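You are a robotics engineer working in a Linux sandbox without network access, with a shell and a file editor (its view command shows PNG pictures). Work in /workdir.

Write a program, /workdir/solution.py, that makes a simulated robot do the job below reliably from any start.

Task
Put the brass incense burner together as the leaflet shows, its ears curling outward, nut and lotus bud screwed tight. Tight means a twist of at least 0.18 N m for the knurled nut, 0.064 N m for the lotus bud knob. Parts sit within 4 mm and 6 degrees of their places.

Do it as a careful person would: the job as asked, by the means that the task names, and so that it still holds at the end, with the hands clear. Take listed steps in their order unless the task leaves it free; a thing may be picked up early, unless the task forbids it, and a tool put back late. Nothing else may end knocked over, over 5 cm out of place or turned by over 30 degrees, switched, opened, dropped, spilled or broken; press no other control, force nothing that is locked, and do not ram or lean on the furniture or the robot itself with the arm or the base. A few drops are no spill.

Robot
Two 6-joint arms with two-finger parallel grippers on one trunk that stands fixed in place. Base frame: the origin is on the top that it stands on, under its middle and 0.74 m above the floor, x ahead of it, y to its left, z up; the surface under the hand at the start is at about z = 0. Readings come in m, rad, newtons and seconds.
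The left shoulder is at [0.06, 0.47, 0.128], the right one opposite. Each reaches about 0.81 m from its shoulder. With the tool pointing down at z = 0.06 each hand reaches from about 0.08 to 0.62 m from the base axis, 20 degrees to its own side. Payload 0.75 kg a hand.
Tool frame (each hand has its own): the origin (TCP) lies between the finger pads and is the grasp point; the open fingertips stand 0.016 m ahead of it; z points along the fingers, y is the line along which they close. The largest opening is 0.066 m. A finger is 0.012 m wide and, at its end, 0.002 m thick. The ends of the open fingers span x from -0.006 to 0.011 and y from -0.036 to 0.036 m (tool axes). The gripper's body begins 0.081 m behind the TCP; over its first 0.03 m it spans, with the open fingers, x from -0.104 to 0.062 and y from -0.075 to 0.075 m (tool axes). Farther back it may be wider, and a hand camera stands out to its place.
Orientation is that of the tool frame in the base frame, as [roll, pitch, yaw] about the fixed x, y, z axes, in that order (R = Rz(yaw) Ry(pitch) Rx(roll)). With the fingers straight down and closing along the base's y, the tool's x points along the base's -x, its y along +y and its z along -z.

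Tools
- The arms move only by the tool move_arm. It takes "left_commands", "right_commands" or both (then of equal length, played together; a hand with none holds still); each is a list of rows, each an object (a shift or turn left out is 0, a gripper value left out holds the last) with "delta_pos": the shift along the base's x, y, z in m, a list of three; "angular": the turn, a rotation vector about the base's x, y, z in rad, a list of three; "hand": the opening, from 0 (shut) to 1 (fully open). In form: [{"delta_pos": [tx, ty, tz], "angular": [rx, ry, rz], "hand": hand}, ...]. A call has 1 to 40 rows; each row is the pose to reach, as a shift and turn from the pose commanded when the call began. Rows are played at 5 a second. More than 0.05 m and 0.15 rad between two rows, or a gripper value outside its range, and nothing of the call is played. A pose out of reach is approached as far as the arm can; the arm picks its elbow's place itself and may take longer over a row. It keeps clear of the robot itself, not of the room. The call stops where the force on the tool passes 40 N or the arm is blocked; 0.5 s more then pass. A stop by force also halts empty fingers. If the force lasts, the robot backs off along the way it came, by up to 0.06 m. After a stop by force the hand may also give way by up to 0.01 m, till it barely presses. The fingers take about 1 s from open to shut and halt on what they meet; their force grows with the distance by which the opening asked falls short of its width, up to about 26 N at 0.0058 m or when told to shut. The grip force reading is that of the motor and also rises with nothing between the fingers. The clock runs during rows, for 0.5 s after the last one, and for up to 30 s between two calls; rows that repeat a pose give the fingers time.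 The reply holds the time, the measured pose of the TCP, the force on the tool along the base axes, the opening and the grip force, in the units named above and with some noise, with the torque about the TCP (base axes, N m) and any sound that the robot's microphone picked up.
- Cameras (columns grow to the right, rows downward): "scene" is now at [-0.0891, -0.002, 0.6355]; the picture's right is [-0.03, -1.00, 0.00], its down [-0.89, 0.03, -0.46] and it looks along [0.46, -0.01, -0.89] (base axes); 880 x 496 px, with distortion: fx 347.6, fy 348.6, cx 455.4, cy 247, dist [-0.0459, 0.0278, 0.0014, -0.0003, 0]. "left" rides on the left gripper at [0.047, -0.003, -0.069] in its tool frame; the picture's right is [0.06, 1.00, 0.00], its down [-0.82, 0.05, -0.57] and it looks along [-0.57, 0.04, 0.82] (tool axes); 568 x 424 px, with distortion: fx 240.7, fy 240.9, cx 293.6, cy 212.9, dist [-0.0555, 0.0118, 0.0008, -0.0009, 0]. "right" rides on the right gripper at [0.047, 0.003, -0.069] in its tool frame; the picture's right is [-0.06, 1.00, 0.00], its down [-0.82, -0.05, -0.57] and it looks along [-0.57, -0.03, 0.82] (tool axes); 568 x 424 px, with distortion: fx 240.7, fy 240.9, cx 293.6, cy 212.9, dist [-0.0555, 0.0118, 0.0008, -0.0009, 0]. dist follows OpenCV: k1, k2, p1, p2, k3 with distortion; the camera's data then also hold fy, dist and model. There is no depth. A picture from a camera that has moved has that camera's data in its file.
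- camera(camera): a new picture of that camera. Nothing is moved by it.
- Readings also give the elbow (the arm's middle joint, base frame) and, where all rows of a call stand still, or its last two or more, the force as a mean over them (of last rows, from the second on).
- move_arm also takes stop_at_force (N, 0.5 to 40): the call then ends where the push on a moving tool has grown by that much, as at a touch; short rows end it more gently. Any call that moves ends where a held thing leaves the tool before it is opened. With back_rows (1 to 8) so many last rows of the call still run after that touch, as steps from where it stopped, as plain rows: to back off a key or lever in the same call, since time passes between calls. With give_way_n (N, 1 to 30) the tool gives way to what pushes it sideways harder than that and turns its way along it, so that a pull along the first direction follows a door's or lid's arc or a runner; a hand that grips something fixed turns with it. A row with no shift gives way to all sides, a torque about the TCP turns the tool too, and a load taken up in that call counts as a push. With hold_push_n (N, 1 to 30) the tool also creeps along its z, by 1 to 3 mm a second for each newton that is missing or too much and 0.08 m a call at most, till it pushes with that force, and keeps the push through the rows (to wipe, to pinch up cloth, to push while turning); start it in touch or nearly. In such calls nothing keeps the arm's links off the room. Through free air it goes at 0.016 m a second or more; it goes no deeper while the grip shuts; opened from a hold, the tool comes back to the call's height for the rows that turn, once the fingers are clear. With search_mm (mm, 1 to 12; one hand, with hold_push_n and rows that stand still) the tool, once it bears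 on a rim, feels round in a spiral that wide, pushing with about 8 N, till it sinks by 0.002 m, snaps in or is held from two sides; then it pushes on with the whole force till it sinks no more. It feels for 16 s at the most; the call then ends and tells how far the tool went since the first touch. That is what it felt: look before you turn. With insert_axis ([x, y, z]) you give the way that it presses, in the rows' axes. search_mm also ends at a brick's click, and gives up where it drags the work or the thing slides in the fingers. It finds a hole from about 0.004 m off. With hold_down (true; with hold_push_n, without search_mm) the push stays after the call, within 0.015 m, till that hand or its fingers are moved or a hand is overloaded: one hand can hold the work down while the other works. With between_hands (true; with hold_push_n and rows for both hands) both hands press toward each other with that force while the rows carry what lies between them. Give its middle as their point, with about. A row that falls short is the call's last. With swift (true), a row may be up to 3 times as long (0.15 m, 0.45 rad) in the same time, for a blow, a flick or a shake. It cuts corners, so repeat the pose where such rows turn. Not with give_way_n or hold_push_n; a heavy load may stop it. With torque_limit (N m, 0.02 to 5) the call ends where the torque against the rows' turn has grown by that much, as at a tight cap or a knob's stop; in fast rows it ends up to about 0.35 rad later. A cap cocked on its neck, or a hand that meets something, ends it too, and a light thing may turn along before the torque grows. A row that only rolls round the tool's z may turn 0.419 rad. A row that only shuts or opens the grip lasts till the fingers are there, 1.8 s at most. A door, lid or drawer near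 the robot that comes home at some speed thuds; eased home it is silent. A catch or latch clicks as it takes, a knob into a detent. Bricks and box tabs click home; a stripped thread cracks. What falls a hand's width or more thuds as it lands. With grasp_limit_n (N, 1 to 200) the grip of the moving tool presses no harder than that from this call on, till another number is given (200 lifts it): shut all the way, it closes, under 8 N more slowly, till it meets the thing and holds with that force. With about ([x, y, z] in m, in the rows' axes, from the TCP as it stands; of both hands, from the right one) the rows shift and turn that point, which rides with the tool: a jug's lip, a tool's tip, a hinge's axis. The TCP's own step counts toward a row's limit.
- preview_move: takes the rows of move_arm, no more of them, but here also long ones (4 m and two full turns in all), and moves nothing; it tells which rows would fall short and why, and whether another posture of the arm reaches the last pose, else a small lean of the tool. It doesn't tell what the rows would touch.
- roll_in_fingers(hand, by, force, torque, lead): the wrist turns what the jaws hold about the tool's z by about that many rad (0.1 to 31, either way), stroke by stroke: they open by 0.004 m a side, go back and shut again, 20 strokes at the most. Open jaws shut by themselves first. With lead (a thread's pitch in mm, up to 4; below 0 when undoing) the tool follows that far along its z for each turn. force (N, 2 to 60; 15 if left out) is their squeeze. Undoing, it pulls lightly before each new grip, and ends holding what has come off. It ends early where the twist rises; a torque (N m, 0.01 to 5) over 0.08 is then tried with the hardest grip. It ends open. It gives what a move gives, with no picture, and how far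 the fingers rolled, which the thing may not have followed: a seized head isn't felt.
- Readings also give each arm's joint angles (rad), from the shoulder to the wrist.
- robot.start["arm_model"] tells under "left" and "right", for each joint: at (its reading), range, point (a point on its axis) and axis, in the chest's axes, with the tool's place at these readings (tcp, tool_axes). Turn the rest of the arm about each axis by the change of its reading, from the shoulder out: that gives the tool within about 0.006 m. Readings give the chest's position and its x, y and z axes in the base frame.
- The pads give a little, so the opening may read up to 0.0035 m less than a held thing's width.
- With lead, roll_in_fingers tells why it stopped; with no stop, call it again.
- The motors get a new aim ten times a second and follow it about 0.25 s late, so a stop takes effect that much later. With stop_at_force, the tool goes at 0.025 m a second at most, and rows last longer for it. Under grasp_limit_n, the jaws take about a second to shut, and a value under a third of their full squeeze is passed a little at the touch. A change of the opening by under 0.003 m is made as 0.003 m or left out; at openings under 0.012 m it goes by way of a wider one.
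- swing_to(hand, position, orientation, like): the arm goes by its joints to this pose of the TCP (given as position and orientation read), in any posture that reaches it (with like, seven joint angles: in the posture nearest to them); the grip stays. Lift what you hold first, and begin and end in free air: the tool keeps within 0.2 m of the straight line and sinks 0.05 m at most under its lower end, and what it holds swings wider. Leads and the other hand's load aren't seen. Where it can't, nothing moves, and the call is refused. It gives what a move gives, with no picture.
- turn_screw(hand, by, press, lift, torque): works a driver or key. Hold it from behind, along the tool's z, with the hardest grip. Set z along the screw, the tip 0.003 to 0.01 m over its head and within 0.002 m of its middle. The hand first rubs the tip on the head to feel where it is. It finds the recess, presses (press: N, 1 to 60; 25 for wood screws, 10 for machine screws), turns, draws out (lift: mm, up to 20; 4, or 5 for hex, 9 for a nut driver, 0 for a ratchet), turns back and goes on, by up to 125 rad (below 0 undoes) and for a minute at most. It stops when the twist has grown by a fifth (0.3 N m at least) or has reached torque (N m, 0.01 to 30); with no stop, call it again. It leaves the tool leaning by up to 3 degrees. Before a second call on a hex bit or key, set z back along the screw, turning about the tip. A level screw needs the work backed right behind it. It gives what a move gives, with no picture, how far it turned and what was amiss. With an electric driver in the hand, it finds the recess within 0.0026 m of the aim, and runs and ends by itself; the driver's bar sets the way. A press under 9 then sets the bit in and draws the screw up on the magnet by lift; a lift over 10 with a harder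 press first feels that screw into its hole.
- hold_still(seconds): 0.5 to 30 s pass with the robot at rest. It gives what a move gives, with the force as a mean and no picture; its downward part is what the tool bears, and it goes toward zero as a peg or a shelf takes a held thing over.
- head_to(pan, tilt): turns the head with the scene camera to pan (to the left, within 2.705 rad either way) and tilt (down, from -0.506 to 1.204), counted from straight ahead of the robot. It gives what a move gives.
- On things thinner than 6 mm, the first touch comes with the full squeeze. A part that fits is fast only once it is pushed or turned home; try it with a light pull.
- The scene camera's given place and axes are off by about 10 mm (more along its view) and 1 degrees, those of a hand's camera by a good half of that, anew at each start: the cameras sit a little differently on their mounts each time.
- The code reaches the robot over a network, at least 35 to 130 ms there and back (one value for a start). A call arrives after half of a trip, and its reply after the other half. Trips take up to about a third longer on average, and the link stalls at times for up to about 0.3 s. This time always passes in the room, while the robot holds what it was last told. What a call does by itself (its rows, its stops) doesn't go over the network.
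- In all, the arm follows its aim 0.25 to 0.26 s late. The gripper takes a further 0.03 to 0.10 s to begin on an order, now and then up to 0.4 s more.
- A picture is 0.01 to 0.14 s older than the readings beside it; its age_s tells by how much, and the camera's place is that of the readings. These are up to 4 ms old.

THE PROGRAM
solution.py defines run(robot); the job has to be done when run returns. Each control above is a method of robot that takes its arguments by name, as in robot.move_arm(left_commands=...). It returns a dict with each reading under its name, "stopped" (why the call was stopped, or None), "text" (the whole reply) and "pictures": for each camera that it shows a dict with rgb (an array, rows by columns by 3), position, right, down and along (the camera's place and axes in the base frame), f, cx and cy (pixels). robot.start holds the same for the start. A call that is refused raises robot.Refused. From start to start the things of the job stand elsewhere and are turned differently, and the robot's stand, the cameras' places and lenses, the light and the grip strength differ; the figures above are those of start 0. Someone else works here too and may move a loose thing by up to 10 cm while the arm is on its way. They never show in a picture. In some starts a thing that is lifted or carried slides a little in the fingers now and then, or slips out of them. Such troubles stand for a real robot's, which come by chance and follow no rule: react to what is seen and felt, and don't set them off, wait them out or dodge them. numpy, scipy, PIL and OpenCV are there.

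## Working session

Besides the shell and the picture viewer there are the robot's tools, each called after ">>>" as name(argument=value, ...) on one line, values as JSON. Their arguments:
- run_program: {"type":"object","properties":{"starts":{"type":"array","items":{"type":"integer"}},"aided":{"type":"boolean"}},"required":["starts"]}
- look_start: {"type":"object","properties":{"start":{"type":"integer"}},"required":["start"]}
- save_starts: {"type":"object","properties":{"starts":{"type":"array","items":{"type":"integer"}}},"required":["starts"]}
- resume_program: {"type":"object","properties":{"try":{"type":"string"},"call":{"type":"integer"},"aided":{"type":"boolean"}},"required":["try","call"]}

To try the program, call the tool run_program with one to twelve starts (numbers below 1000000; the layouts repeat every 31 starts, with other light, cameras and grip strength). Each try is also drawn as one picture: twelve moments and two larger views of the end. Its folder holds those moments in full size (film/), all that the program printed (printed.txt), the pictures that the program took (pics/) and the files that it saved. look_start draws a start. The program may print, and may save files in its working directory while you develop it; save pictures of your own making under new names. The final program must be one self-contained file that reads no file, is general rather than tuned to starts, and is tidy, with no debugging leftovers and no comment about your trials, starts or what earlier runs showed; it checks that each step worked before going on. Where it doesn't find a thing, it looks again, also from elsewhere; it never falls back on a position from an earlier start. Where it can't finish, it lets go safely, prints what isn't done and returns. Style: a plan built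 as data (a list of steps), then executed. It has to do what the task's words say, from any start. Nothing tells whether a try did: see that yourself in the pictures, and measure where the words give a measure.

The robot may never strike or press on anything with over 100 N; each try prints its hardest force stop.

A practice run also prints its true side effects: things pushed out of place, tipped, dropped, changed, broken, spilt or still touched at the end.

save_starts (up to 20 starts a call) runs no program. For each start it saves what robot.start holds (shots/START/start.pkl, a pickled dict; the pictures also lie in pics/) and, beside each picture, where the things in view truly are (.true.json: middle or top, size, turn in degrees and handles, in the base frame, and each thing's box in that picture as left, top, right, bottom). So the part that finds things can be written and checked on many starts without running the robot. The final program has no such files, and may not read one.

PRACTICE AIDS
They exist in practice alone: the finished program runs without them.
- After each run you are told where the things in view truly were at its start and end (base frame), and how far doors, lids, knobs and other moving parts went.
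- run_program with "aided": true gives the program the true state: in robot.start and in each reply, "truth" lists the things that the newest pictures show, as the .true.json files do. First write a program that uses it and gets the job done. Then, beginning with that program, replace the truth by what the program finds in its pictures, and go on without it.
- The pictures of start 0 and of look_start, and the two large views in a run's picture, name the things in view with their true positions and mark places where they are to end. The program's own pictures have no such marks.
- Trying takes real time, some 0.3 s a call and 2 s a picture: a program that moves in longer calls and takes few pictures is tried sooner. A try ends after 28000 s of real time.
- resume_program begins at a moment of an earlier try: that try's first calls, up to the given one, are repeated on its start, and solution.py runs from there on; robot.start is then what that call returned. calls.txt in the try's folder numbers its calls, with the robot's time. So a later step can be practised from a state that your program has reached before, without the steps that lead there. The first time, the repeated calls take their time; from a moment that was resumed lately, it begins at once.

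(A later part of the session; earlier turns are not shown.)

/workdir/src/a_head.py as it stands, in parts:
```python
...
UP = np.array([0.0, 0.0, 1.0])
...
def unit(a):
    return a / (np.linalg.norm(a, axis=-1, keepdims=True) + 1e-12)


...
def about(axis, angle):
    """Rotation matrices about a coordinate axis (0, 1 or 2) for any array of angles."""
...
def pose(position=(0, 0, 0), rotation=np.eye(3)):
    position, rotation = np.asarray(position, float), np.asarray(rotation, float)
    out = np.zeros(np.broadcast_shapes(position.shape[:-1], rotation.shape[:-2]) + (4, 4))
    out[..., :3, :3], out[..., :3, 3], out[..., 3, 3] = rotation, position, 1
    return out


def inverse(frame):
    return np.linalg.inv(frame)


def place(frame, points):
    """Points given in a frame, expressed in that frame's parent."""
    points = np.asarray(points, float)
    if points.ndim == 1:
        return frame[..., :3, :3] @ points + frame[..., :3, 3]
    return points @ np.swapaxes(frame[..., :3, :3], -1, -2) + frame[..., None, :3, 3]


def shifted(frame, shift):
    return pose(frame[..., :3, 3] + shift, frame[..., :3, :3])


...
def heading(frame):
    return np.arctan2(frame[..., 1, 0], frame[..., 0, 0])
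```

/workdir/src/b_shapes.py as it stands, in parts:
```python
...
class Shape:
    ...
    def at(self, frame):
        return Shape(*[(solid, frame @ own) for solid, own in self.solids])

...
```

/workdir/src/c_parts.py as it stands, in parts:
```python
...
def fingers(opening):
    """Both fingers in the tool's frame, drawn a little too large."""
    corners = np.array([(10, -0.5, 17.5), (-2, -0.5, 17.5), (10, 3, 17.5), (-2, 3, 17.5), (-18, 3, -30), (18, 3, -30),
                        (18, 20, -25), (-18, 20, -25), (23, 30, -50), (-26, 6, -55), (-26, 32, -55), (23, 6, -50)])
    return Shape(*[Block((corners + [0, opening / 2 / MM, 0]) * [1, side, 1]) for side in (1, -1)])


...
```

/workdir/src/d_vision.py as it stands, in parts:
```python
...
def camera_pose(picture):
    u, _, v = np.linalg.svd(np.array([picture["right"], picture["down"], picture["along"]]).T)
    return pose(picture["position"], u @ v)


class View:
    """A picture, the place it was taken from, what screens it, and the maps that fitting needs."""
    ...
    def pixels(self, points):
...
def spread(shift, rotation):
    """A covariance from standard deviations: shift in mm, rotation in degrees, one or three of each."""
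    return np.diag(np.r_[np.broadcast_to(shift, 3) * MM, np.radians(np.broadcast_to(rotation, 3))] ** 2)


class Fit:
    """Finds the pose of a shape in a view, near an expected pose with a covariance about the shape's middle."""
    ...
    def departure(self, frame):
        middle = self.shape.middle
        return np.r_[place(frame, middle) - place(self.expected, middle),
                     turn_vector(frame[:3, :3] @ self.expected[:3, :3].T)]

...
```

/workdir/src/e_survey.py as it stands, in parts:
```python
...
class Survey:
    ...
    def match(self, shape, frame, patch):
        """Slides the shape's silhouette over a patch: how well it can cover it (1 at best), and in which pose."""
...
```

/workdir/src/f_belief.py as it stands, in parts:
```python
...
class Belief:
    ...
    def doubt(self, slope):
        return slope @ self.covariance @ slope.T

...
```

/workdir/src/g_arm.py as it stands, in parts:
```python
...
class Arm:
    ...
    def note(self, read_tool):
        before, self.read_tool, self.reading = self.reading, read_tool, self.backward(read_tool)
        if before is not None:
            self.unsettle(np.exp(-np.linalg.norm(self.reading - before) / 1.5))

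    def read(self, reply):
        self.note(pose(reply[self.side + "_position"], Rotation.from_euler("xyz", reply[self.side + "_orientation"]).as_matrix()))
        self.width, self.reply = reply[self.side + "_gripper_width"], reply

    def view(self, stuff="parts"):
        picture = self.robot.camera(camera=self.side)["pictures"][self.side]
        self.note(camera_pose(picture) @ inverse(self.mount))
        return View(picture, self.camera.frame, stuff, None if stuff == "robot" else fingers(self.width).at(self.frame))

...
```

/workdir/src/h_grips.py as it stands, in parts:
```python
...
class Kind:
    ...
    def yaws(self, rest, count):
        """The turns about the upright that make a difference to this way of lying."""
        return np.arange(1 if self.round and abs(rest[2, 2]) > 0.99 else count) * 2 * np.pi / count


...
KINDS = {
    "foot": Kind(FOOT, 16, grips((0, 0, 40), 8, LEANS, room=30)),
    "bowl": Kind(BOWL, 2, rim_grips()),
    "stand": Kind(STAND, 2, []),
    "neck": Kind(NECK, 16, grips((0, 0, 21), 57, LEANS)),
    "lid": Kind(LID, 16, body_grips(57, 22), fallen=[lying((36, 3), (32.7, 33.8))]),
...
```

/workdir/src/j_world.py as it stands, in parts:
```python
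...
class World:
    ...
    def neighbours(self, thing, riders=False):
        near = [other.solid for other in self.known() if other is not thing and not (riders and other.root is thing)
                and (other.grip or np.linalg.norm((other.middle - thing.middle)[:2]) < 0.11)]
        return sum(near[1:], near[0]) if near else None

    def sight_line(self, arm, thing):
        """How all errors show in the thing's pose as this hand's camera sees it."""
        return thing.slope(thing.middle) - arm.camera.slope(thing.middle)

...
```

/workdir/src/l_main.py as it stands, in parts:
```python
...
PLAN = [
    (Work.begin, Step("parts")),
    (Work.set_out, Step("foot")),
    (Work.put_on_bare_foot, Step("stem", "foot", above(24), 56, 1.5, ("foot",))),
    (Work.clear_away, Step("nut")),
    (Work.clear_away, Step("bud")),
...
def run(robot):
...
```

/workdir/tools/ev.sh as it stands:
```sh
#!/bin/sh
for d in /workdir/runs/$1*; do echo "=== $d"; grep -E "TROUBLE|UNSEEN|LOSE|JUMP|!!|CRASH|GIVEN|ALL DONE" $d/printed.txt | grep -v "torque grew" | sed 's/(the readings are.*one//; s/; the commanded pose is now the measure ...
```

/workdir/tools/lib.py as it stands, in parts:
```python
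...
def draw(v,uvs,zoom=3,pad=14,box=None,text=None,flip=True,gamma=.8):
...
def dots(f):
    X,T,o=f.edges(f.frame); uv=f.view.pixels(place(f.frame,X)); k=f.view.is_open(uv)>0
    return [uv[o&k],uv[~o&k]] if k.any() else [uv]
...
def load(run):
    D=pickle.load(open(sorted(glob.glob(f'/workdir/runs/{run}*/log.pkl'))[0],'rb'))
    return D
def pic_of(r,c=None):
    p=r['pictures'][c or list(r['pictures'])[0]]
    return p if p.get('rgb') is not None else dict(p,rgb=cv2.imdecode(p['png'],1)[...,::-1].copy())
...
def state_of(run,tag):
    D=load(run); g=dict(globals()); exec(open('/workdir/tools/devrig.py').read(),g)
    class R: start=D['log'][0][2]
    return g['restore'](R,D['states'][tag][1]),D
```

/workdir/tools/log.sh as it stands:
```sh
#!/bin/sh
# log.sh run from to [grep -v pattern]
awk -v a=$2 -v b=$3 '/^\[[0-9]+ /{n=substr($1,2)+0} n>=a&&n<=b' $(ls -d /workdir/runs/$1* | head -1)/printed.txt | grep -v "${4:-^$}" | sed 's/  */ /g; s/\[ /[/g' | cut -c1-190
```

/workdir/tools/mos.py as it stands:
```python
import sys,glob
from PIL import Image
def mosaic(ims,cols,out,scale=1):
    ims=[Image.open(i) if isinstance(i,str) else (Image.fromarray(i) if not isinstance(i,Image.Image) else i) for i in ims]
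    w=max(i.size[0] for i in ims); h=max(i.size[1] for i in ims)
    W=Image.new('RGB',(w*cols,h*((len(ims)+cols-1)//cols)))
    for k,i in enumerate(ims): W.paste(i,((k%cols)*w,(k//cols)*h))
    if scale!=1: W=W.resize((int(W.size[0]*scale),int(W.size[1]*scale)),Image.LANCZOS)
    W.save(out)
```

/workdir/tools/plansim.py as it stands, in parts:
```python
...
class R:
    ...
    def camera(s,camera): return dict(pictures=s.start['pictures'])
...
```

```bash
cd /workdir; sh tools/ev.sh 025 16
```

```text
=== /workdir/runs/025_start33
[25 50s] JUMP foot [0.213, 0.104, 0.04] [0.192, 0.062, 0.04] tilt 0
[561 876s] ALL DONE
=== /workdir/runs/025_start39
[23 50s] JUMP foot [0.411, -0.142, 0.04] [0.351, 0.096, 0.04] tilt 0
[192 254s] TROUBLE the stem does not go in ['put_on', 'carry', '<lambda>', 'fit_in']
[271 390s] LOSE nut see
[271 390s] TROUBLE the nut is not where it was ['take', 'close_on', 'reach_for', 'see', 'lose']
[283 407s] LOSE nut inspect
[283 407s] TROUBLE the nut is not where it was ['put_on', 'carry', 'inspect', 'lose']
[298 436s] LOSE nut see
[298 436s] TROUBLE the nut is not where it was ['take', 'close_on', 'reach_for', 'see', 'lose']
[310 457s] LOSE nut inspect
[310 457s] TROUBLE the nut is not where it was ['put_on', 'carry', 'inspect', 'lose']
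[322 477s] LOSE nut inspect
[322 477s] TROUBLE the nut is not where it was ['put_on', 'carry', 'inspect', 'lose']
[334 497s] LOSE nut inspect
[334 497s] TROUBLE the nut is not where it was ['put_on', 'carry', 'inspect', 'lose']
[346 517s] LOSE nut inspect
[346 517s] TROUBLE the nut is not where it was ['put_on', 'carry', 'inspect', 'lose']
=== /workdir/runs/025_start42
[24 43s] JUMP foot [0.384, -0.054, 0.04] [0.298, -0.058, 0.04] tilt 0
[120 190s] TROUBLE the right arm was stopped: out of reach ['take', 'close_on', 'reach_for', 'settle', 'line', 'follow']
[676 1048s] ALL DONE
=== /workdir/runs/025_start45
[25 44s] JUMP foot [0.128, 0.047, 0.04] [0.157, -0.019, 0.04] tilt 0
[675 1028s] ALL DONE
=== /workdir/runs/025_start46
[100 177s] !! move_arm stopped in row 6 (right hand): the held thing left the tool []
[101 178s] TROUBLE the right arm was stopped: stopped in row 6 (right hand): the held thing left the tool ['clear_away', 'carry', 'take', 'line', 'fol
[105 182s] LOSE nut back_out
[105 182s] TROUBLE the nut is not where it was ['steps', 'perform', 'back_out', 'lose']
[155 268s] !! move_arm None ['heard: thud']
[156 269s] !! move_arm stopped in row 1 (left hand): the held thing left the tool []
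[157 270s] TROUBLE the left arm was stopped: stopped in row 1 (left hand): the held thing left the tool ['put_on', 'carry', 'set_down', 'travel', 'fol
[158 271s] LOSE nut back_out
[158 271s] TROUBLE the nut is not where it was ['steps', 'perform', 'back_out', 'lose']
[728 1168s] ALL DONE
=== /workdir/runs/025_start49
[55 88s] JUMP lid [0.406, 0.255, 0.037] [0.387, 0.184, 0.037] tilt 0
[82 133s] LOSE lid note_gone
[82 133s] TROUBLE the lid is not where it was ['put_on', 'carry', 'take_stock', 'note_gone', 'lose']
[614 982s] ALL DONE
=== /workdir/runs/025_start53
[14 30s] JUMP foot [0.273, -0.109, 0.04] [0.306, -0.052, 0.04] tilt 0
[16 30s] LOSE foot see
[16 30s] TROUBLE the foot is not where it was ['slide', 'close_on', 'reach_for', 'see', 'lose']
[34 64s] JUMP foot [0.306, -0.052, 0.04] [0.212, 0.028, 0.04] tilt 0
[35 64s] !! move_arm stopped in row 19 (right hand): the held thing left the tool []
[36 65s] TROUBLE the right arm was stopped: stopped in row 19 (right hand): the held thing left the tool ['perform', 'set_out', 'slide', 'line', 'foll
[639 996s] ALL DONE
=== /workdir/runs/025_start54
[24 52s] JUMP foot [0.282, 0.13, 0.04] [0.193, 0.043, 0.04] tilt 0
[71 134s] JUMP bud [0.236, -0.062, 0.013] [0.138, -0.057, 0.013] tilt 90
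[73 134s] LOSE bud see
[73 134s] TROUBLE the bud is not where it was ['take', 'close_on', 'reach_for', 'see', 'lose']
[178 325s] LOSE nut see
[178 325s] TROUBLE the nut is not where it was ['take', 'close_on', 'reach_for', 'see', 'lose']
[208 377s] TROUBLE the nut is not to be seen ['_run_code', '<module>', 'run', 'steps', 'perform', 'find']
[239 435s] TROUBLE the nut is not to be seen ['_run_code', '<module>', 'run', 'steps', 'perform', 'find']
[239 435s] TROUBLE the nut is not to be seen ['_run_module_as_main', '_run_code', '<module>', 'run', 'steps', 'perform']
[239 435s] GIVEN UP
```

```bash
cd /workdir; sh tools/log.sh 025_start39 24 75 | cut -c1-150; sh tools/log.sh 025_start39 192 215 "fit " | cut -c1-150; sh tools/log.sh 025_start39 258 312 | cut -c1-150
```

```text
[28 55s] fit r foot q 0.80 n 349 s 1 [-3.1 -1.6 1.1] [-0.1 0. 3.4]
[28 55s] foot err [4.9 -0.9 0.1] tilt 0
[28 55s] slid [355.9 95.1 40.1] err [4.9 -0.9 0.1] tilt 0
[28 55s] == mark put_on_bare_foot stem
[29 55s] TAKE stem right pitch 30 cost 1.3 final
[31 68s] fit r stem q 0.51 n 146 s 3 [-6.9 -1.5 0.7] [-0.9 -0.6 -4.3]
[31 68s] stem err [-3.2 0.8 0. ] tilt 0
[33 69s] fit r stem q 0.51 n 171 s 1 [0.1 0.3 -0.1] [-0.7 -0.8 -1.3]
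[33 69s] stem err [-3.4 1.2 0. ] tilt 0
[35 70s] fit r stem q 0.49 n 186 s 3 [-0.3 0.3 0.3] [-0.6 -0.7 -6.3]
[35 70s] stem err [-3.7 1.5 0. ] tilt 0
[37 72s] fit r stem q 0.43 n 207 s 0 [0.1 0. 0.2] [-0.4 -0.6 2.3]
[37 72s] stem err [-3.8 1.6 0. ] tilt 0
[38 74s] gripped width 49.0 off [0.8 0.1 1.1]
[40 76s] fit r stem q 0.39 n 207 s 0 [0.2 -0. -0.2] [-0.2 -0. -0. ]
[40 76s] stem err [-4.3 1.1 0.6] tilt 0
[40 76s] == mark in stem
[40 76s] FIT IN stem
[42 83s] fit r stem q 0.52 n 203 s 2 [0.1 0.1 -0.6] [-0.3 0.2 -0. ]
[42 83s] fit r foot q 0.78 n 257 s 2 [-2.8 2.9 -0.7] [-0.3 -0.2 0.2]
[42 83s] stem err [3.5 -2.2 1.9] tilt 2 | foot err [4.6 -0.1 0.1] tilt 0
[45 85s] fit r stem q 0.49 n 201 s 0 [-0. 0.1 -0.3] [-0. 0.1 -0. ]
[45 85s] fit r foot q 0.79 n 264 s 0 [0.3 0. -0.1] [-0.3 -0.1 0. ]
[45 85s] stem err [3.2 -1.6 2.1] tilt 0 | foot err [4.7 0.1 0.1] tilt 0
[50 90s] fit r stem q 0.52 n 203 s 0 [0. 0.1 -0.2] [-0.3 0.1 0. ]
[50 90s] fit r foot q 0.81 n 276 s 0 [-0.2 -0. 0. ] [-0.3 -0.1 0. ]
[50 90s] stem err [3.9 -1.9 2.1] tilt 0 | foot err [4.6 0.1 0.1] tilt 0
[55 96s] lower from 61.0 to -8.0: at 62.3 side [0.6 0.4] F [4. 6.7 2.2]
[61 102s] fit r stem q 0.53 n 202 s 0 [0. 0.1 -0.2] [-0.3 0.1 0. ]
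[61 102s] fit r foot q 0.80 n 274 s 0 [0.1 0.3 -0.1] [-0.2 -0.1 -0.1]
[61 102s] stem err [3.4 -1.8 2.1] tilt 0 | foot err [4.7 0.2 0.1] tilt 0
[63 104s] lower from 61.0 to -8.0: at 57.9 side [0. -0.1] F [-7.4 -14.1 -3.3]
[68 109s] fit r stem q 0.54 n 201 s 0 [0. 0.1 -0.1] [-0.2 0.1 -0. ]
[68 109s] fit r foot q 0.80 n 272 s 0 [0. 0.1 0.1] [-0.2 -0. 0. ]
[68 109s] stem err [3.1 -1.8 1.5] tilt 0 | foot err [4.7 0.2 0.1] tilt 0
[71 113s] lower from 61.0 to -8.0: at 54.9 side [0.4 -0.1] F [2.2 3.4 5. ]
[75 116s] fit r stem q 0.52 n 196 s 5 [0. 0.2 -0. ] [-3.7 1.1 0. ]
[75 116s] fit r foot q 0.79 n 273 s 0 [-0.2 0.2 -0.1] [-0.2 -0. 0. ]
[75 116s] stem err [3.5 -2.2 1.4] tilt 4 | foot err [4.7 0.2 0.1] tilt 0
[192 254s] TROUBLE the stem does not go in ['put_on', 'carry', '<lambda>', 'fit_in']
[192 254s] BACK OUT
[198 261s] == mark in stem
[198 261s] FIT IN stem
[200 266s] stem err [3.1 -2.7 1.2] tilt 19 | foot err [4.4 0.6 0.1] tilt 0
[203 269s] stem err [3.6 -2. 0.9] tilt 2 | foot err [4.3 0.6 0.1] tilt 0
[205 272s] stem err [3.6 -2.5 -0.1] tilt 1 | foot err [4.3 0.5 0.1] tilt 0
[209 278s] lower from 61.0 to -8.0: at 53.0 side [0.2 0.4] F [-4.9 -13.6 3.9]
[215 284s] stem err [3.7 -2.5 -0.7] tilt 7 | foot err [4.3 0.5 0.1] tilt 0
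[260 363s] lower from 25.0 to -8.0: at 1.2 side [0.9 0.2] F [4. -0.9 9. ]
[265 368s] fit l foot q 0.68 n 105 s 0 [-0.2 0.5 -0.7] [-0.3 0.1 0.4]
[265 368s] fit l stem q 0.00 n 0 s 0 [0. 0. 0.] [0. 0. 0.]
[265 368s] fit l bowl q 0.60 n 638 s 1 [0.2 0.2 1.2] [-0.4 0. -0.8]
[265 368s] foot err [0.6 2.1 0. ] tilt 0 | stem err [0.2 2.4 -0.4] tilt 0 | bowl err [-0.3 3.3 0.1] tilt 0
[265 368s] == mark screw nut
[269 378s] inspected nut err [160.1 229.4 0.3] tilt 90 yaw -225 44.0
[269 378s] TAKE nut right pitch -39 cost 6.7 relay
[271 390s] fit r nut q 0.19 n 91 s 6 [-7.8 7.2 1.4] [-0.7 -1.3 9.7]
[271 390s] nut err [160.1 229.4 0.3] tilt 90
[271 390s] LOSE nut see
[271 390s] TROUBLE the nut is not where it was ['take', 'close_on', 'reach_for', 'see', 'lose']
[271 390s] BACK OUT
[280 402s] found True nut err [151.3 234.4 6.5] tilt 90
[283 407s] LOSE nut inspect
[283 407s] TROUBLE the nut is not where it was ['put_on', 'carry', 'inspect', 'lose']
[283 407s] BACK OUT
[292 421s] found True nut err [151.4 234.3 6.5] tilt 90
[295 426s] inspected nut err [152.4 235.5 6.5] tilt 90 yaw -2 44.0
[295 426s] TAKE nut left pitch -0 cost 0.3 final
[298 436s] fit l nut q 0.22 n 85 s 6 [3.6 -0.5 0.4] [-1.7 2.2 4.6]
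[298 436s] nut err [152.4 235.5 6.5] tilt 90
[298 436s] LOSE nut see
[298 436s] TROUBLE the nut is not where it was ['take', 'close_on', 'reach_for', 'see', 'lose']
[298 436s] BACK OUT
[307 451s] found True nut err [151.5 234.2 6.5] tilt 90
[310 457s] LOSE nut inspect
[310 457s] TROUBLE the nut is not where it was ['put_on', 'carry', 'inspect', 'lose']
[310 457s] BACK OUT
```

```bash
cd /workdir; sh tools/log.sh 025_start54 66 135 "fit \|  err" | grep -v "^\[[0-9]* [0-9]*s\] [a-z]* err" | cut -c1-150; sh tools/log.sh 025_start54 170 186 | cut -c1-150; cat tools/ovl.py tools/sv.py
```

```text
[66 110s] == mark clear_away nut
[66 110s] == mark clear_away bud
[69 114s] inspected bud err [4.1 0.5 0.3] tilt 90 yaw -179 179.0
[69 114s] TAKE bud right pitch 50 cost 3.3 final
[71 134s] JUMP bud [0.236, -0.062, 0.013] [0.138, -0.057, 0.013] tilt 90
[73 134s] LOSE bud see
[73 134s] TROUBLE the bud is not where it was ['take', 'close_on', 'reach_for', 'see', 'lose']
[73 134s] BACK OUT
[83 154s] found True bud err [-7.7 1.4 8.1] tilt 90
[86 159s] inspected bud err [-4.9 -2.3 0.3] tilt 90 yaw -184 88.0
[86 159s] TAKE bud right pitch -39 cost 4.9 final
[95 177s] gripped width 24.8 off [-0.3 1. -2.9]
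[97 179s] SET DOWN bud [375. 150. 0.]
[103 194s] lower from 12.0 to -16.0: at 7.5 side [1.2 1.3] F [-0.7 -1.9 6.2]
[108 200s] == mark put_on bowl
[109 200s] TAKE bowl right pitch 0 cost 6.7 final
[118 221s] gripped width 4.6 off [-0.4 0.2 -2.2]
[120 223s] == mark in bowl
[120 223s] FIT IN bowl
[171 315s] fit l nut q 0.47 n 124 s 1 [-2.1 0.1 -1.4] [-0. -0.1 -1.5]
[171 315s] nut err [-0.3 3.5 -0.5] tilt 0
[172 315s] TAKE nut left pitch 0 cost 0.0 final
[174 322s] fit l nut q 0.33 n 73 s 2 [2.6 0. -2.9] [-1. 0.6 0.6]
[174 322s] nut err [0.6 3.5 -0.5] tilt 0
[176 323s] fit l nut q 0.26 n 91 s 2 [0.6 -0.1 -2.1] [-0.6 0.8 -1.3]
[176 323s] nut err [0.8 3.4 -0.5] tilt 0
[178 325s] fit l nut q 0.22 n 111 s 2 [-0.1 0.1 -0.2] [-0.1 1. 4.3]
[178 325s] nut err [0.8 3.4 -0.5] tilt 0
[178 325s] LOSE nut see
[178 325s] TROUBLE the nut is not where it was ['take', 'close_on', 'reach_for', 'see', 'lose']
[178 325s] BACK OUT
# ovl.py run call:name[:e] ... -> /tmp/o.png ; overlay of the fit (or expected) on the picture
import sys; sys.path.insert(0,'/workdir/tools')
from lib import *
D=load(sys.argv[1]); ims=[]
size=int(sys.argv[2])
for a in sys.argv[3:]:
    c,name,*e=a.split(':'); c=int(c)
    N=[n for n in D['notes'] if n['call']==c and name in n['name']][0]
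    v=View(pic_of(D["log"][c][2]),N["cam"],screen=sum((fingers(w).at(t) for w,t in N.get("hands",[])),fingers(N["width"]).at(N["tool"])))
    shape=KINDS[N['name'].split()[-1]].shape
    oth=[KINDS[k.split()[-1]].shape.at(f) for k,f in N['world'].items() if k!=N['name']]
    f=Fit(v,shape,N['expected'],N['prior'],sum(oth[1:],oth[0])); f.frame=N['expected'] if e else N['frame']
    ims.append(draw(v,dots(f),zoom=size,pad=25,text=a+' q%.2f'%N['q']))
H=max(i.shape[0] for i in ims); W=max(i.shape[1] for i in ims)
ims=[np.pad(i,((0,H-i.shape[0]),(0,W-i.shape[1]),(0,0))) for i in ims]
per=max(1,1500//W)
while len(ims)%per and len(ims)>per: ims.append(0*ims[0])
im=np.vstack([np.hstack(ims[i:i+per]) for i in range(0,len(ims),per)])
cv2.imwrite('/tmp/o.png',im[...,::-1])
import sys; sys.path.insert(0,'/workdir/tools')
from lib import *
D=load(sys.argv[1]); c=int(sys.argv[2]); p=pic_of(D['log'][c][2]); 
S=[s for n,s in D['states'].values() if s['scene'] is not None][0]
v=View(p,camera_pose(p)@S['scene']); s=Survey(v); im=p['rgb'].copy()
for o in outlines_of(s.mask): cv2.drawContours(im,[o],0,(255,0,255),1)
cv2.imwrite('/tmp/o.png',cv2.resize(im,None,fx=1.6,fy=1.6)[...,::-1])
print([(w[:2].round(2).tolist(),b[2:].tolist()) for w,b in s.patches]); print([(o['name'],o['centre']) for o in D['log'][c][2].get('truth',[])])
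for r in KINDS['bud'].rests[:1]: print([(round(a,2),f[:2,3].round(2).tolist()) for a,f in s.candidates(BUD,r,np.arange(16)*np.pi/8)])
```

```bash
cd /workdir/tools; python ovl.py 025_start39 230 271:nut 298:nut; cp /tmp/o.png /tmp/o1.png; python ovl.py 025_start54 230 171:nut 174:nut 176:nut 178:nut; python - <<'EOF'
from lib import *
a,b=cv2.imread('/tmp/o1.png'),cv2.imread('/tmp/o.png')
D=load('025_start39'); c=pic_of(D['log'][269][2])['rgb'][::-1,::-1,::-1]
D=load('025_start54'); d=pic_of(D['log'][178][2])['rgb'][::-1,::-1,::-1]
top=np.hstack([c,d]); H=max(a.shape[0],b.shape[0]); P=lambda i,H,W:np.pad(i,((0,H-i.shape[0]),(0,W-i.shape[1]),(0,0)))
bot=np.hstack([P(a,H,a.shape[1]),P(b,H,b.shape[1])]); W=max(top.shape[1],bot.shape[1])
cv2.imwrite('/tmp/o.png',np.vstack([P(top,top.shape[0],W),P(bot,H,W)]))
EOF
cd ..; sh tools/log.sh 025_start54 178 200 | cut -c1-150 | tail -8
```

```text
[193 344s] found False nut False
[193 344s] HOLLOW nut False
[195 348s] found False nut False
[195 348s] HOLLOW nut False
[197 351s] found False nut False
[197 351s] HOLLOW nut False
[199 354s] found False nut False
[199 354s] HOLLOW nut False
```

View /tmp/o.png

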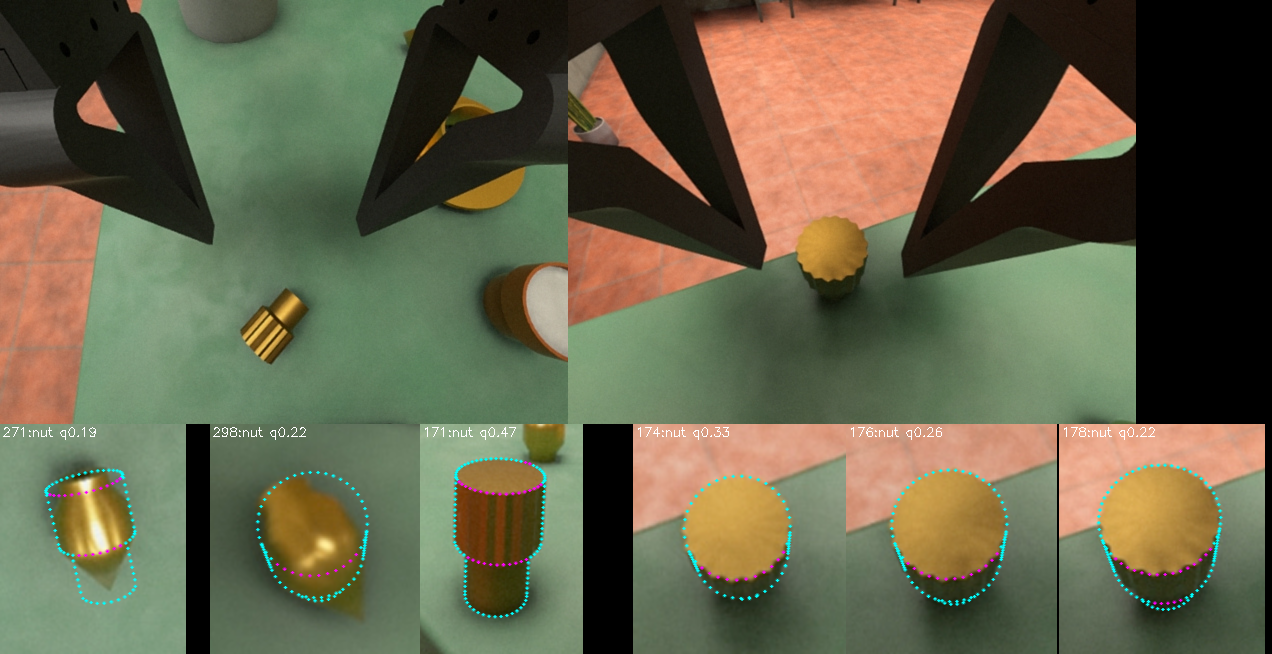

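```bash
cd /workdir; sh tools/log.sh 025_start39 75 232 "fit " | cut -c1-130 | sed 's/lower from 61.0 to -8.0://; s/| foot.*//' | paste - - | cut -c1-170; cd tools; python ovl.py 025_start39 330 45:stem 45:foot 75:stem 75:foot
```

```text
[75 116s] stem err [3.5 -2.2 1.4] tilt 4 	[78 120s]  at 54.1 side [-0.5 0.7] F [1.3 3.5 3.1]
[83 125s] stem err [3.5 -2.4 1.6] tilt 4 	[89 134s]  at 45.2 side [0.2 1. ] F [0.9 0.2 14.4]
[94 138s] stem err [3.3 -1.8 2.2] tilt 15 	[99 145s]  at 61.0 side [0.6 -0.2] F [1.2 3.4 2.1]
[103 148s] stem err [3.3 -2.4 1.6] tilt 2 	[105 152s]  at 57.6 side [1.6 0.6] F [1.5 1.4 4.6]
[109 155s] stem err [3.2 -2.2 1.5] tilt 1 	[111 158s]  at 57.6 side [0.3 1. ] F [1.6 3.7 4.5]
[115 162s] stem err [2.6 -2.1 1.6] tilt 1 	[118 166s]  at 54.1 side [0.7 1. ] F [0.1 -0.8 5.5]
[123 170s] stem err [3. -2.2 1.9] tilt 3 	[126 175s]  at 55.4 side [-1. 0.8] F [0.6 3.3 7.8]
[130 178s] stem err [3.3 -2.4 0.7] tilt 8 	[133 183s]  at 54.3 side [1.2 0.6] F [3.6 3.5 6.2]
[139 188s] stem err [3.3 -2.3 0.8] tilt 8 	[142 193s]  at 54.3 side [-0.2 0.7] F [0.3 3.2 4.7]
[148 199s] stem err [3.3 -2.4 1. ] tilt 7 	[151 204s]  at 55.5 side [0.9 0.5] F [-0.8 -0.2 6.5]
[155 207s] stem err [3. -1.9 1.4] tilt 10 	[158 212s]  at 54.2 side [1.4 0.3] F [3.9 4.1 4.4]
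[162 215s] stem err [2.9 -1.9 0.8] tilt 10 	[168 225s]  at 45.4 side [-1.5 2.6] F [-4.3 -3.5 12.9]
[174 230s] stem err [3.5 -1.1 -1.2] tilt 19 	[183 244s]  at 44.9 side [2.6 0.6] F [-3.1 -9.1 9.6]
[188 248s] stem err [3.3 -0.7 -1.3] tilt 18 	[191 253s]  at 56.2 side [1.1 1.4] F [2.6 5.2 6.4]
[192 254s] TROUBLE the stem does not go in ['put_on', 'carry', '<lambda>', 'fit_in']	[192 254s] BACK OUT
[198 261s] == mark in stem	[198 261s] FIT IN stem
[200 266s] stem err [3.1 -2.7 1.2] tilt 19 	[203 269s] stem err [3.6 -2. 0.9] tilt 2 
[205 272s] stem err [3.6 -2.5 -0.1] tilt 1 	[209 278s]  at 53.0 side [0.2 0.4] F [-4.9 -13.6 3.9]
[215 284s] stem err [3.7 -2.5 -0.7] tilt 7 	[227 301s]  at -0.2 side [1.2 1.1] F [0.3 -1.7 6.6]
[232 306s] foot err [4.3 -0.3 0.1] tilt 0 | stem err [3.3 -2.6 -0.3] tilt 0	[232 306s] == mark clear_away nut
[232 306s] == mark clear_away bud	[232 306s] == mark put_on bowl
```

View /tmp/o.png

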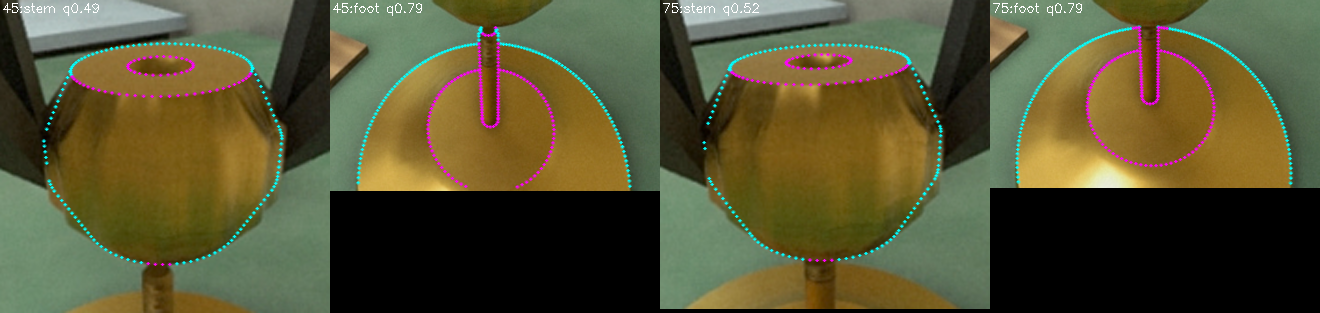

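```bash
cd /workdir/tools; cat > rel.py <<'EOF'
# relative error (held - support) at the look before the first lowering: along sight, sideways, third
import re
from lib import *
out={}
for pat in sys.argv[1:]:
  for d in sorted(glob.glob('/workdir/runs/%s*/printed.txt'%pat)):
    L=open(d).read().split('\n'); D=None; part=None; errs={}
    for l in L:
        m=re.match(r'\[(\d+) \d+s\] FIT IN (.*)',l)
        if m: part=m.group(2); errs={}; continue
        if not part: continue
        if ' err [' in l and 'felt' not in l:
            c=int(l[1:l.index(' ')])
            for n,e in re.findall(r'([a-z][a-z ]*?) err \[([^\]]*)\]',l): errs[n]=(c,np.array(e.split(),float))
        if 'lower from' in l:
            st=[s for a,s in PLAN if s.part==part and s.support][0]
            if part in errs and st.marks[0] in errs:
                D=D or pickle.load(open(d.replace('printed.txt','log.pkl'),'rb'))
                c=errs[part][0]; N=[n for n in D['notes'] if n['call']==c and n['name']==part]
                if N:
                    N=N[0]; k=KINDS[part.split()[-1]]; s=unit(place(N['frame'],k.shape.middle)-N['cam'][:3,3]); e=errs[part][1]-errs[st.marks[0]][1]
                    h=unit(s*[1,1,0]); side=np.cross(UP,h)
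                    out.setdefault(part.split()[-1],[]).append((e@h,e@side,e[2],e@s,np.degrees(np.arcsin(-s[2])),N['q']))
            part=None
for k,v in out.items():
    v=np.array(v); print(k,len(v),'ahead/side/up/sight mean',v[:,:4].mean(0).round(1),'sd',v[:,:4].std(0).round(1),'max horiz %.1f'%np.hypot(v[:,0],v[:,1]).max(),'q %.2f min %.2f'%(v[:,5].mean(),v[:,5].min()))
print(np.array(out['stem']).round(1).T)
EOF
python rel.py 021 024 025
```

```text
stem 20 ahead/side/up/sight mean [-1.2 -0.1  1.7 -2.2] sd [0.7 0.5 0.5 0.5] max horiz 3.1 q 0.46 min 0.32
bowl 19 ahead/side/up/sight mean [-0.  -0.2  1.1 -0.9] sd [0.9 0.9 1.4 1.2] max horiz 3.0 q 0.58 min 0.45
nut 17 ahead/side/up/sight mean [-0.5 -0.2 -0.5  0.2] sd [1.1 0.5 1.3 1. ] max horiz 4.0 q 0.33 min 0.23
ear 27 ahead/side/up/sight mean [-0.   0.2  1.5 -0.7] sd [1.1 1.3 2.1 1.4] max horiz 3.2 q 0.45 min 0.27
neck 12 ahead/side/up/sight mean [ 0.   0.3  0.3 -0.4] sd [0.7 0.7 0.6 0.7] max horiz 1.9 q 0.65 min 0.46
cup 12 ahead/side/up/sight mean [-0.8  0.   1.8 -2. ] sd [0.6 0.4 0.4 0.3] max horiz 1.6 q 0.72 min 0.54
lid 12 ahead/side/up/sight mean [-0.8 -0.5  2.8 -2.8] sd [0.4 0.6 1.1 1. ] max horiz 1.8 q 0.53 min 0.43
bud 12 ahead/side/up/sight mean [ 0.1 -0.  -1.3  1.1] sd [0.8 0.5 1.  1.1] max horiz 1.5 q 0.45 min 0.37
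[[ -0.6  -0.8  -0.7  -0.6  -0.8  -1.3  -1.6  -0.3  -0.2  -0.5  -1.3  -0.9  -2.1  -3.1  -1.5  -1.3  -1.2  -1.4  -2.7  -1.1]
 [ -1.   -0.6  -0.   -0.1   0.    0.5  -0.4   0.   -0.9  -0.1  -0.8  -0.4  -0.4   0.2   0.7   0.5  -0.2   0.2   0.6  -0.2]
 [  2.    1.8   2.2   1.8   1.5   2.    1.6   1.2   1.7   1.2   1.9   2.2   2.   -0.2   1.8   2.5   2.1   1.5   2.1   1.7]
 [ -2.   -2.   -2.3  -1.8  -1.7  -2.4  -2.2  -1.2  -1.6  -1.3  -2.3  -2.3  -2.8  -3.1  -2.3  -2.8  -2.1  -2.1  -3.4  -2. ]
 [ 59.9  57.6  72.4  55.8  53.8  60.3  59.4  61.4  58.4  53.7  56.1  56.   26.6 -10.3  54.7  56.2  89.7  43.7  46.   62.1]
 [  0.4   0.6   0.5   0.5   0.5   0.4   0.4   0.4   0.5   0.4   0.5   0.5   0.5   0.3   0.4   0.5   0.4   0.4   0.5   0.5]]
```

```bash
cd /workdir/tools; sed -n 40,80p lib.py; cd ..; grep -E "found|nut|bud" runs/025_start39/printed.txt | head -12 | cut -c1-140
```

```text
    cv2.line(im,(f(0,x,size[0]),0),(f(0,x,size[0]),999),(200,200,200)); cv2.line(im,(0,size[1]-f(0,y,size[1])),(999,size[1]-f(0,y,size[1])),(200,200,200))
    for a,b,k in zip(x,y,col): cv2.circle(im,(f(a,x,size[0]),size[1]-f(b,y,size[1])),2,k.tolist(),-1)
    cv2.putText(im,'%s x%.3g:%.3g y%.3g:%.3g'%(title,x.min(),x.max(),y.min(),y.max()),(1,10),0,.36,(0,0,0)); cv2.rectangle(im,(0,0),(size[0]-1,size[1]-1),0)
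    return im
def state_of(run,tag):
    D=load(run); g=dict(globals()); exec(open('/workdir/tools/devrig.py').read(),g)
    class R: start=D['log'][0][2]
    return g['restore'](R,D['states'][tag][1]),D
[9 11s] found True foot err [2.4 0.9 0. ] tilt 0
[9 11s] found True bowl err [ 1.6 -2.   0. ] tilt 0
[9 11s] found True stand err [0.4 1.1 0.1] tilt 0
[9 11s] found True neck err [-0.2 -0.7  0. ] tilt 0
[9 11s] found True lid err [ 0.3 -0.5 -0.5] tilt 0
[9 11s] found True cup err [0.8 3.8 0. ] tilt 0
[9 11s] found True stem err [1.4 2.2 0. ] tilt 0
[9 11s] found True nut err [1.  2.6 0.3] tilt 90
[9 11s] found True bud err [ 7.3 -5.8  0.3] tilt 90
[232 306s] == mark clear_away nut
[232 306s] == mark clear_away bud
[265 368s] == mark screw nut
```

```bash
cd /workdir/tools; cat > insp.py <<'EOF'
from lib import *
w,D=state_of('025_start39','screw nut')
arm=w.arms[1]; th=w.things['nut']
for c in range(266,269):
    if D['log'][c][0]!='camera': [a.read(D['log'][c][2]) for a in w.arms]
p=pic_of(D['log'][269][2]); arm.note(camera_pose(p)@inverse(arm.mount)); view=View(p,arm.camera.frame,'parts',fingers(arm.width).at(arm.frame))
cov=1.5*w.belief.doubt(w.sight_line(arm,th))+spread([5,5,1],[1,1,25]); print(np.sqrt(np.diag(cov))*1e3, view.pixels(th.middle))
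ims=[]
for other in w.look_alikes:
  for rest in other.kind.rests+other.kind.fallen:
    for yaw in other.kind.yaws(rest,4):
        frame=pose(rotation=about(2,yaw+heading(th.frame@inverse(rest))))@rest
        frame=shifted(frame,(th.middle-place(frame,other.shape.middle))*[1,1,0])
        f=Fit(view,other.shape,frame,cov,w.neighbours(th)).run(4,np.radians([-30,0,30]))
        print(other.name,'%.0f q %.2f merit %.2f n %d'%(np.degrees(heading(frame@inverse(rest))),f.quality,f.merit,f.count),f.departure(f.frame)[:3]*1e3,np.degrees(f.departure(f.frame)[5]).round())
        ims.append(draw(view,dots(f),zoom=2,box=(250,40,350,150),text='%s %.2f'%(other.name,f.quality)))
cv2.imwrite('/tmp/o.png',np.vstack([np.hstack(ims[:6]),np.hstack(ims[6:]+[0*ims[0]])])[...,::-1])
EOF
python insp.py
```

```text
[  7.9   8.4   1.9  21.5  19.4 486. ] [281.2 100.6]
nut 45 q 0.41 merit 0.40 n 100 [-5.3  0.8 -2.4] -2.0
nut 135 q 0.20 merit 0.17 n 100 [-7.1 -9.  -3.9] -1.0
nut -135 q 0.32 merit 0.28 n 94 [-18.9 -11.9  -1.5] -2.0
nut -45 q 0.26 merit 0.24 n 97 [-7.1 -9.1  0.1] -1.0
nut 45 q 0.20 merit 0.18 n 65 [-10.6  -3.   -2.6] -12.0
nut -135 q 0.24 merit 0.22 n 132 [-11.   -3.5  -0.9] -0.0
bud 45 q 0.25 merit 0.24 n 55 [-7.5 -0.6  1. ] -0.0
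bud 135 q 0.44 merit 0.42 n 81 [ -6.3 -10.5  -1.3] -1.0
bud -135 q 0.21 merit 0.20 n 55 [-7.9 -1.2  0.6] -2.0
bud -45 q 0.14 merit 0.12 n 55 [-6.7 17.3  0.6] -3.0
bud 45 q 0.12 merit 0.10 n 46 [-14.2  -6.3  -2.4] -20.0
```

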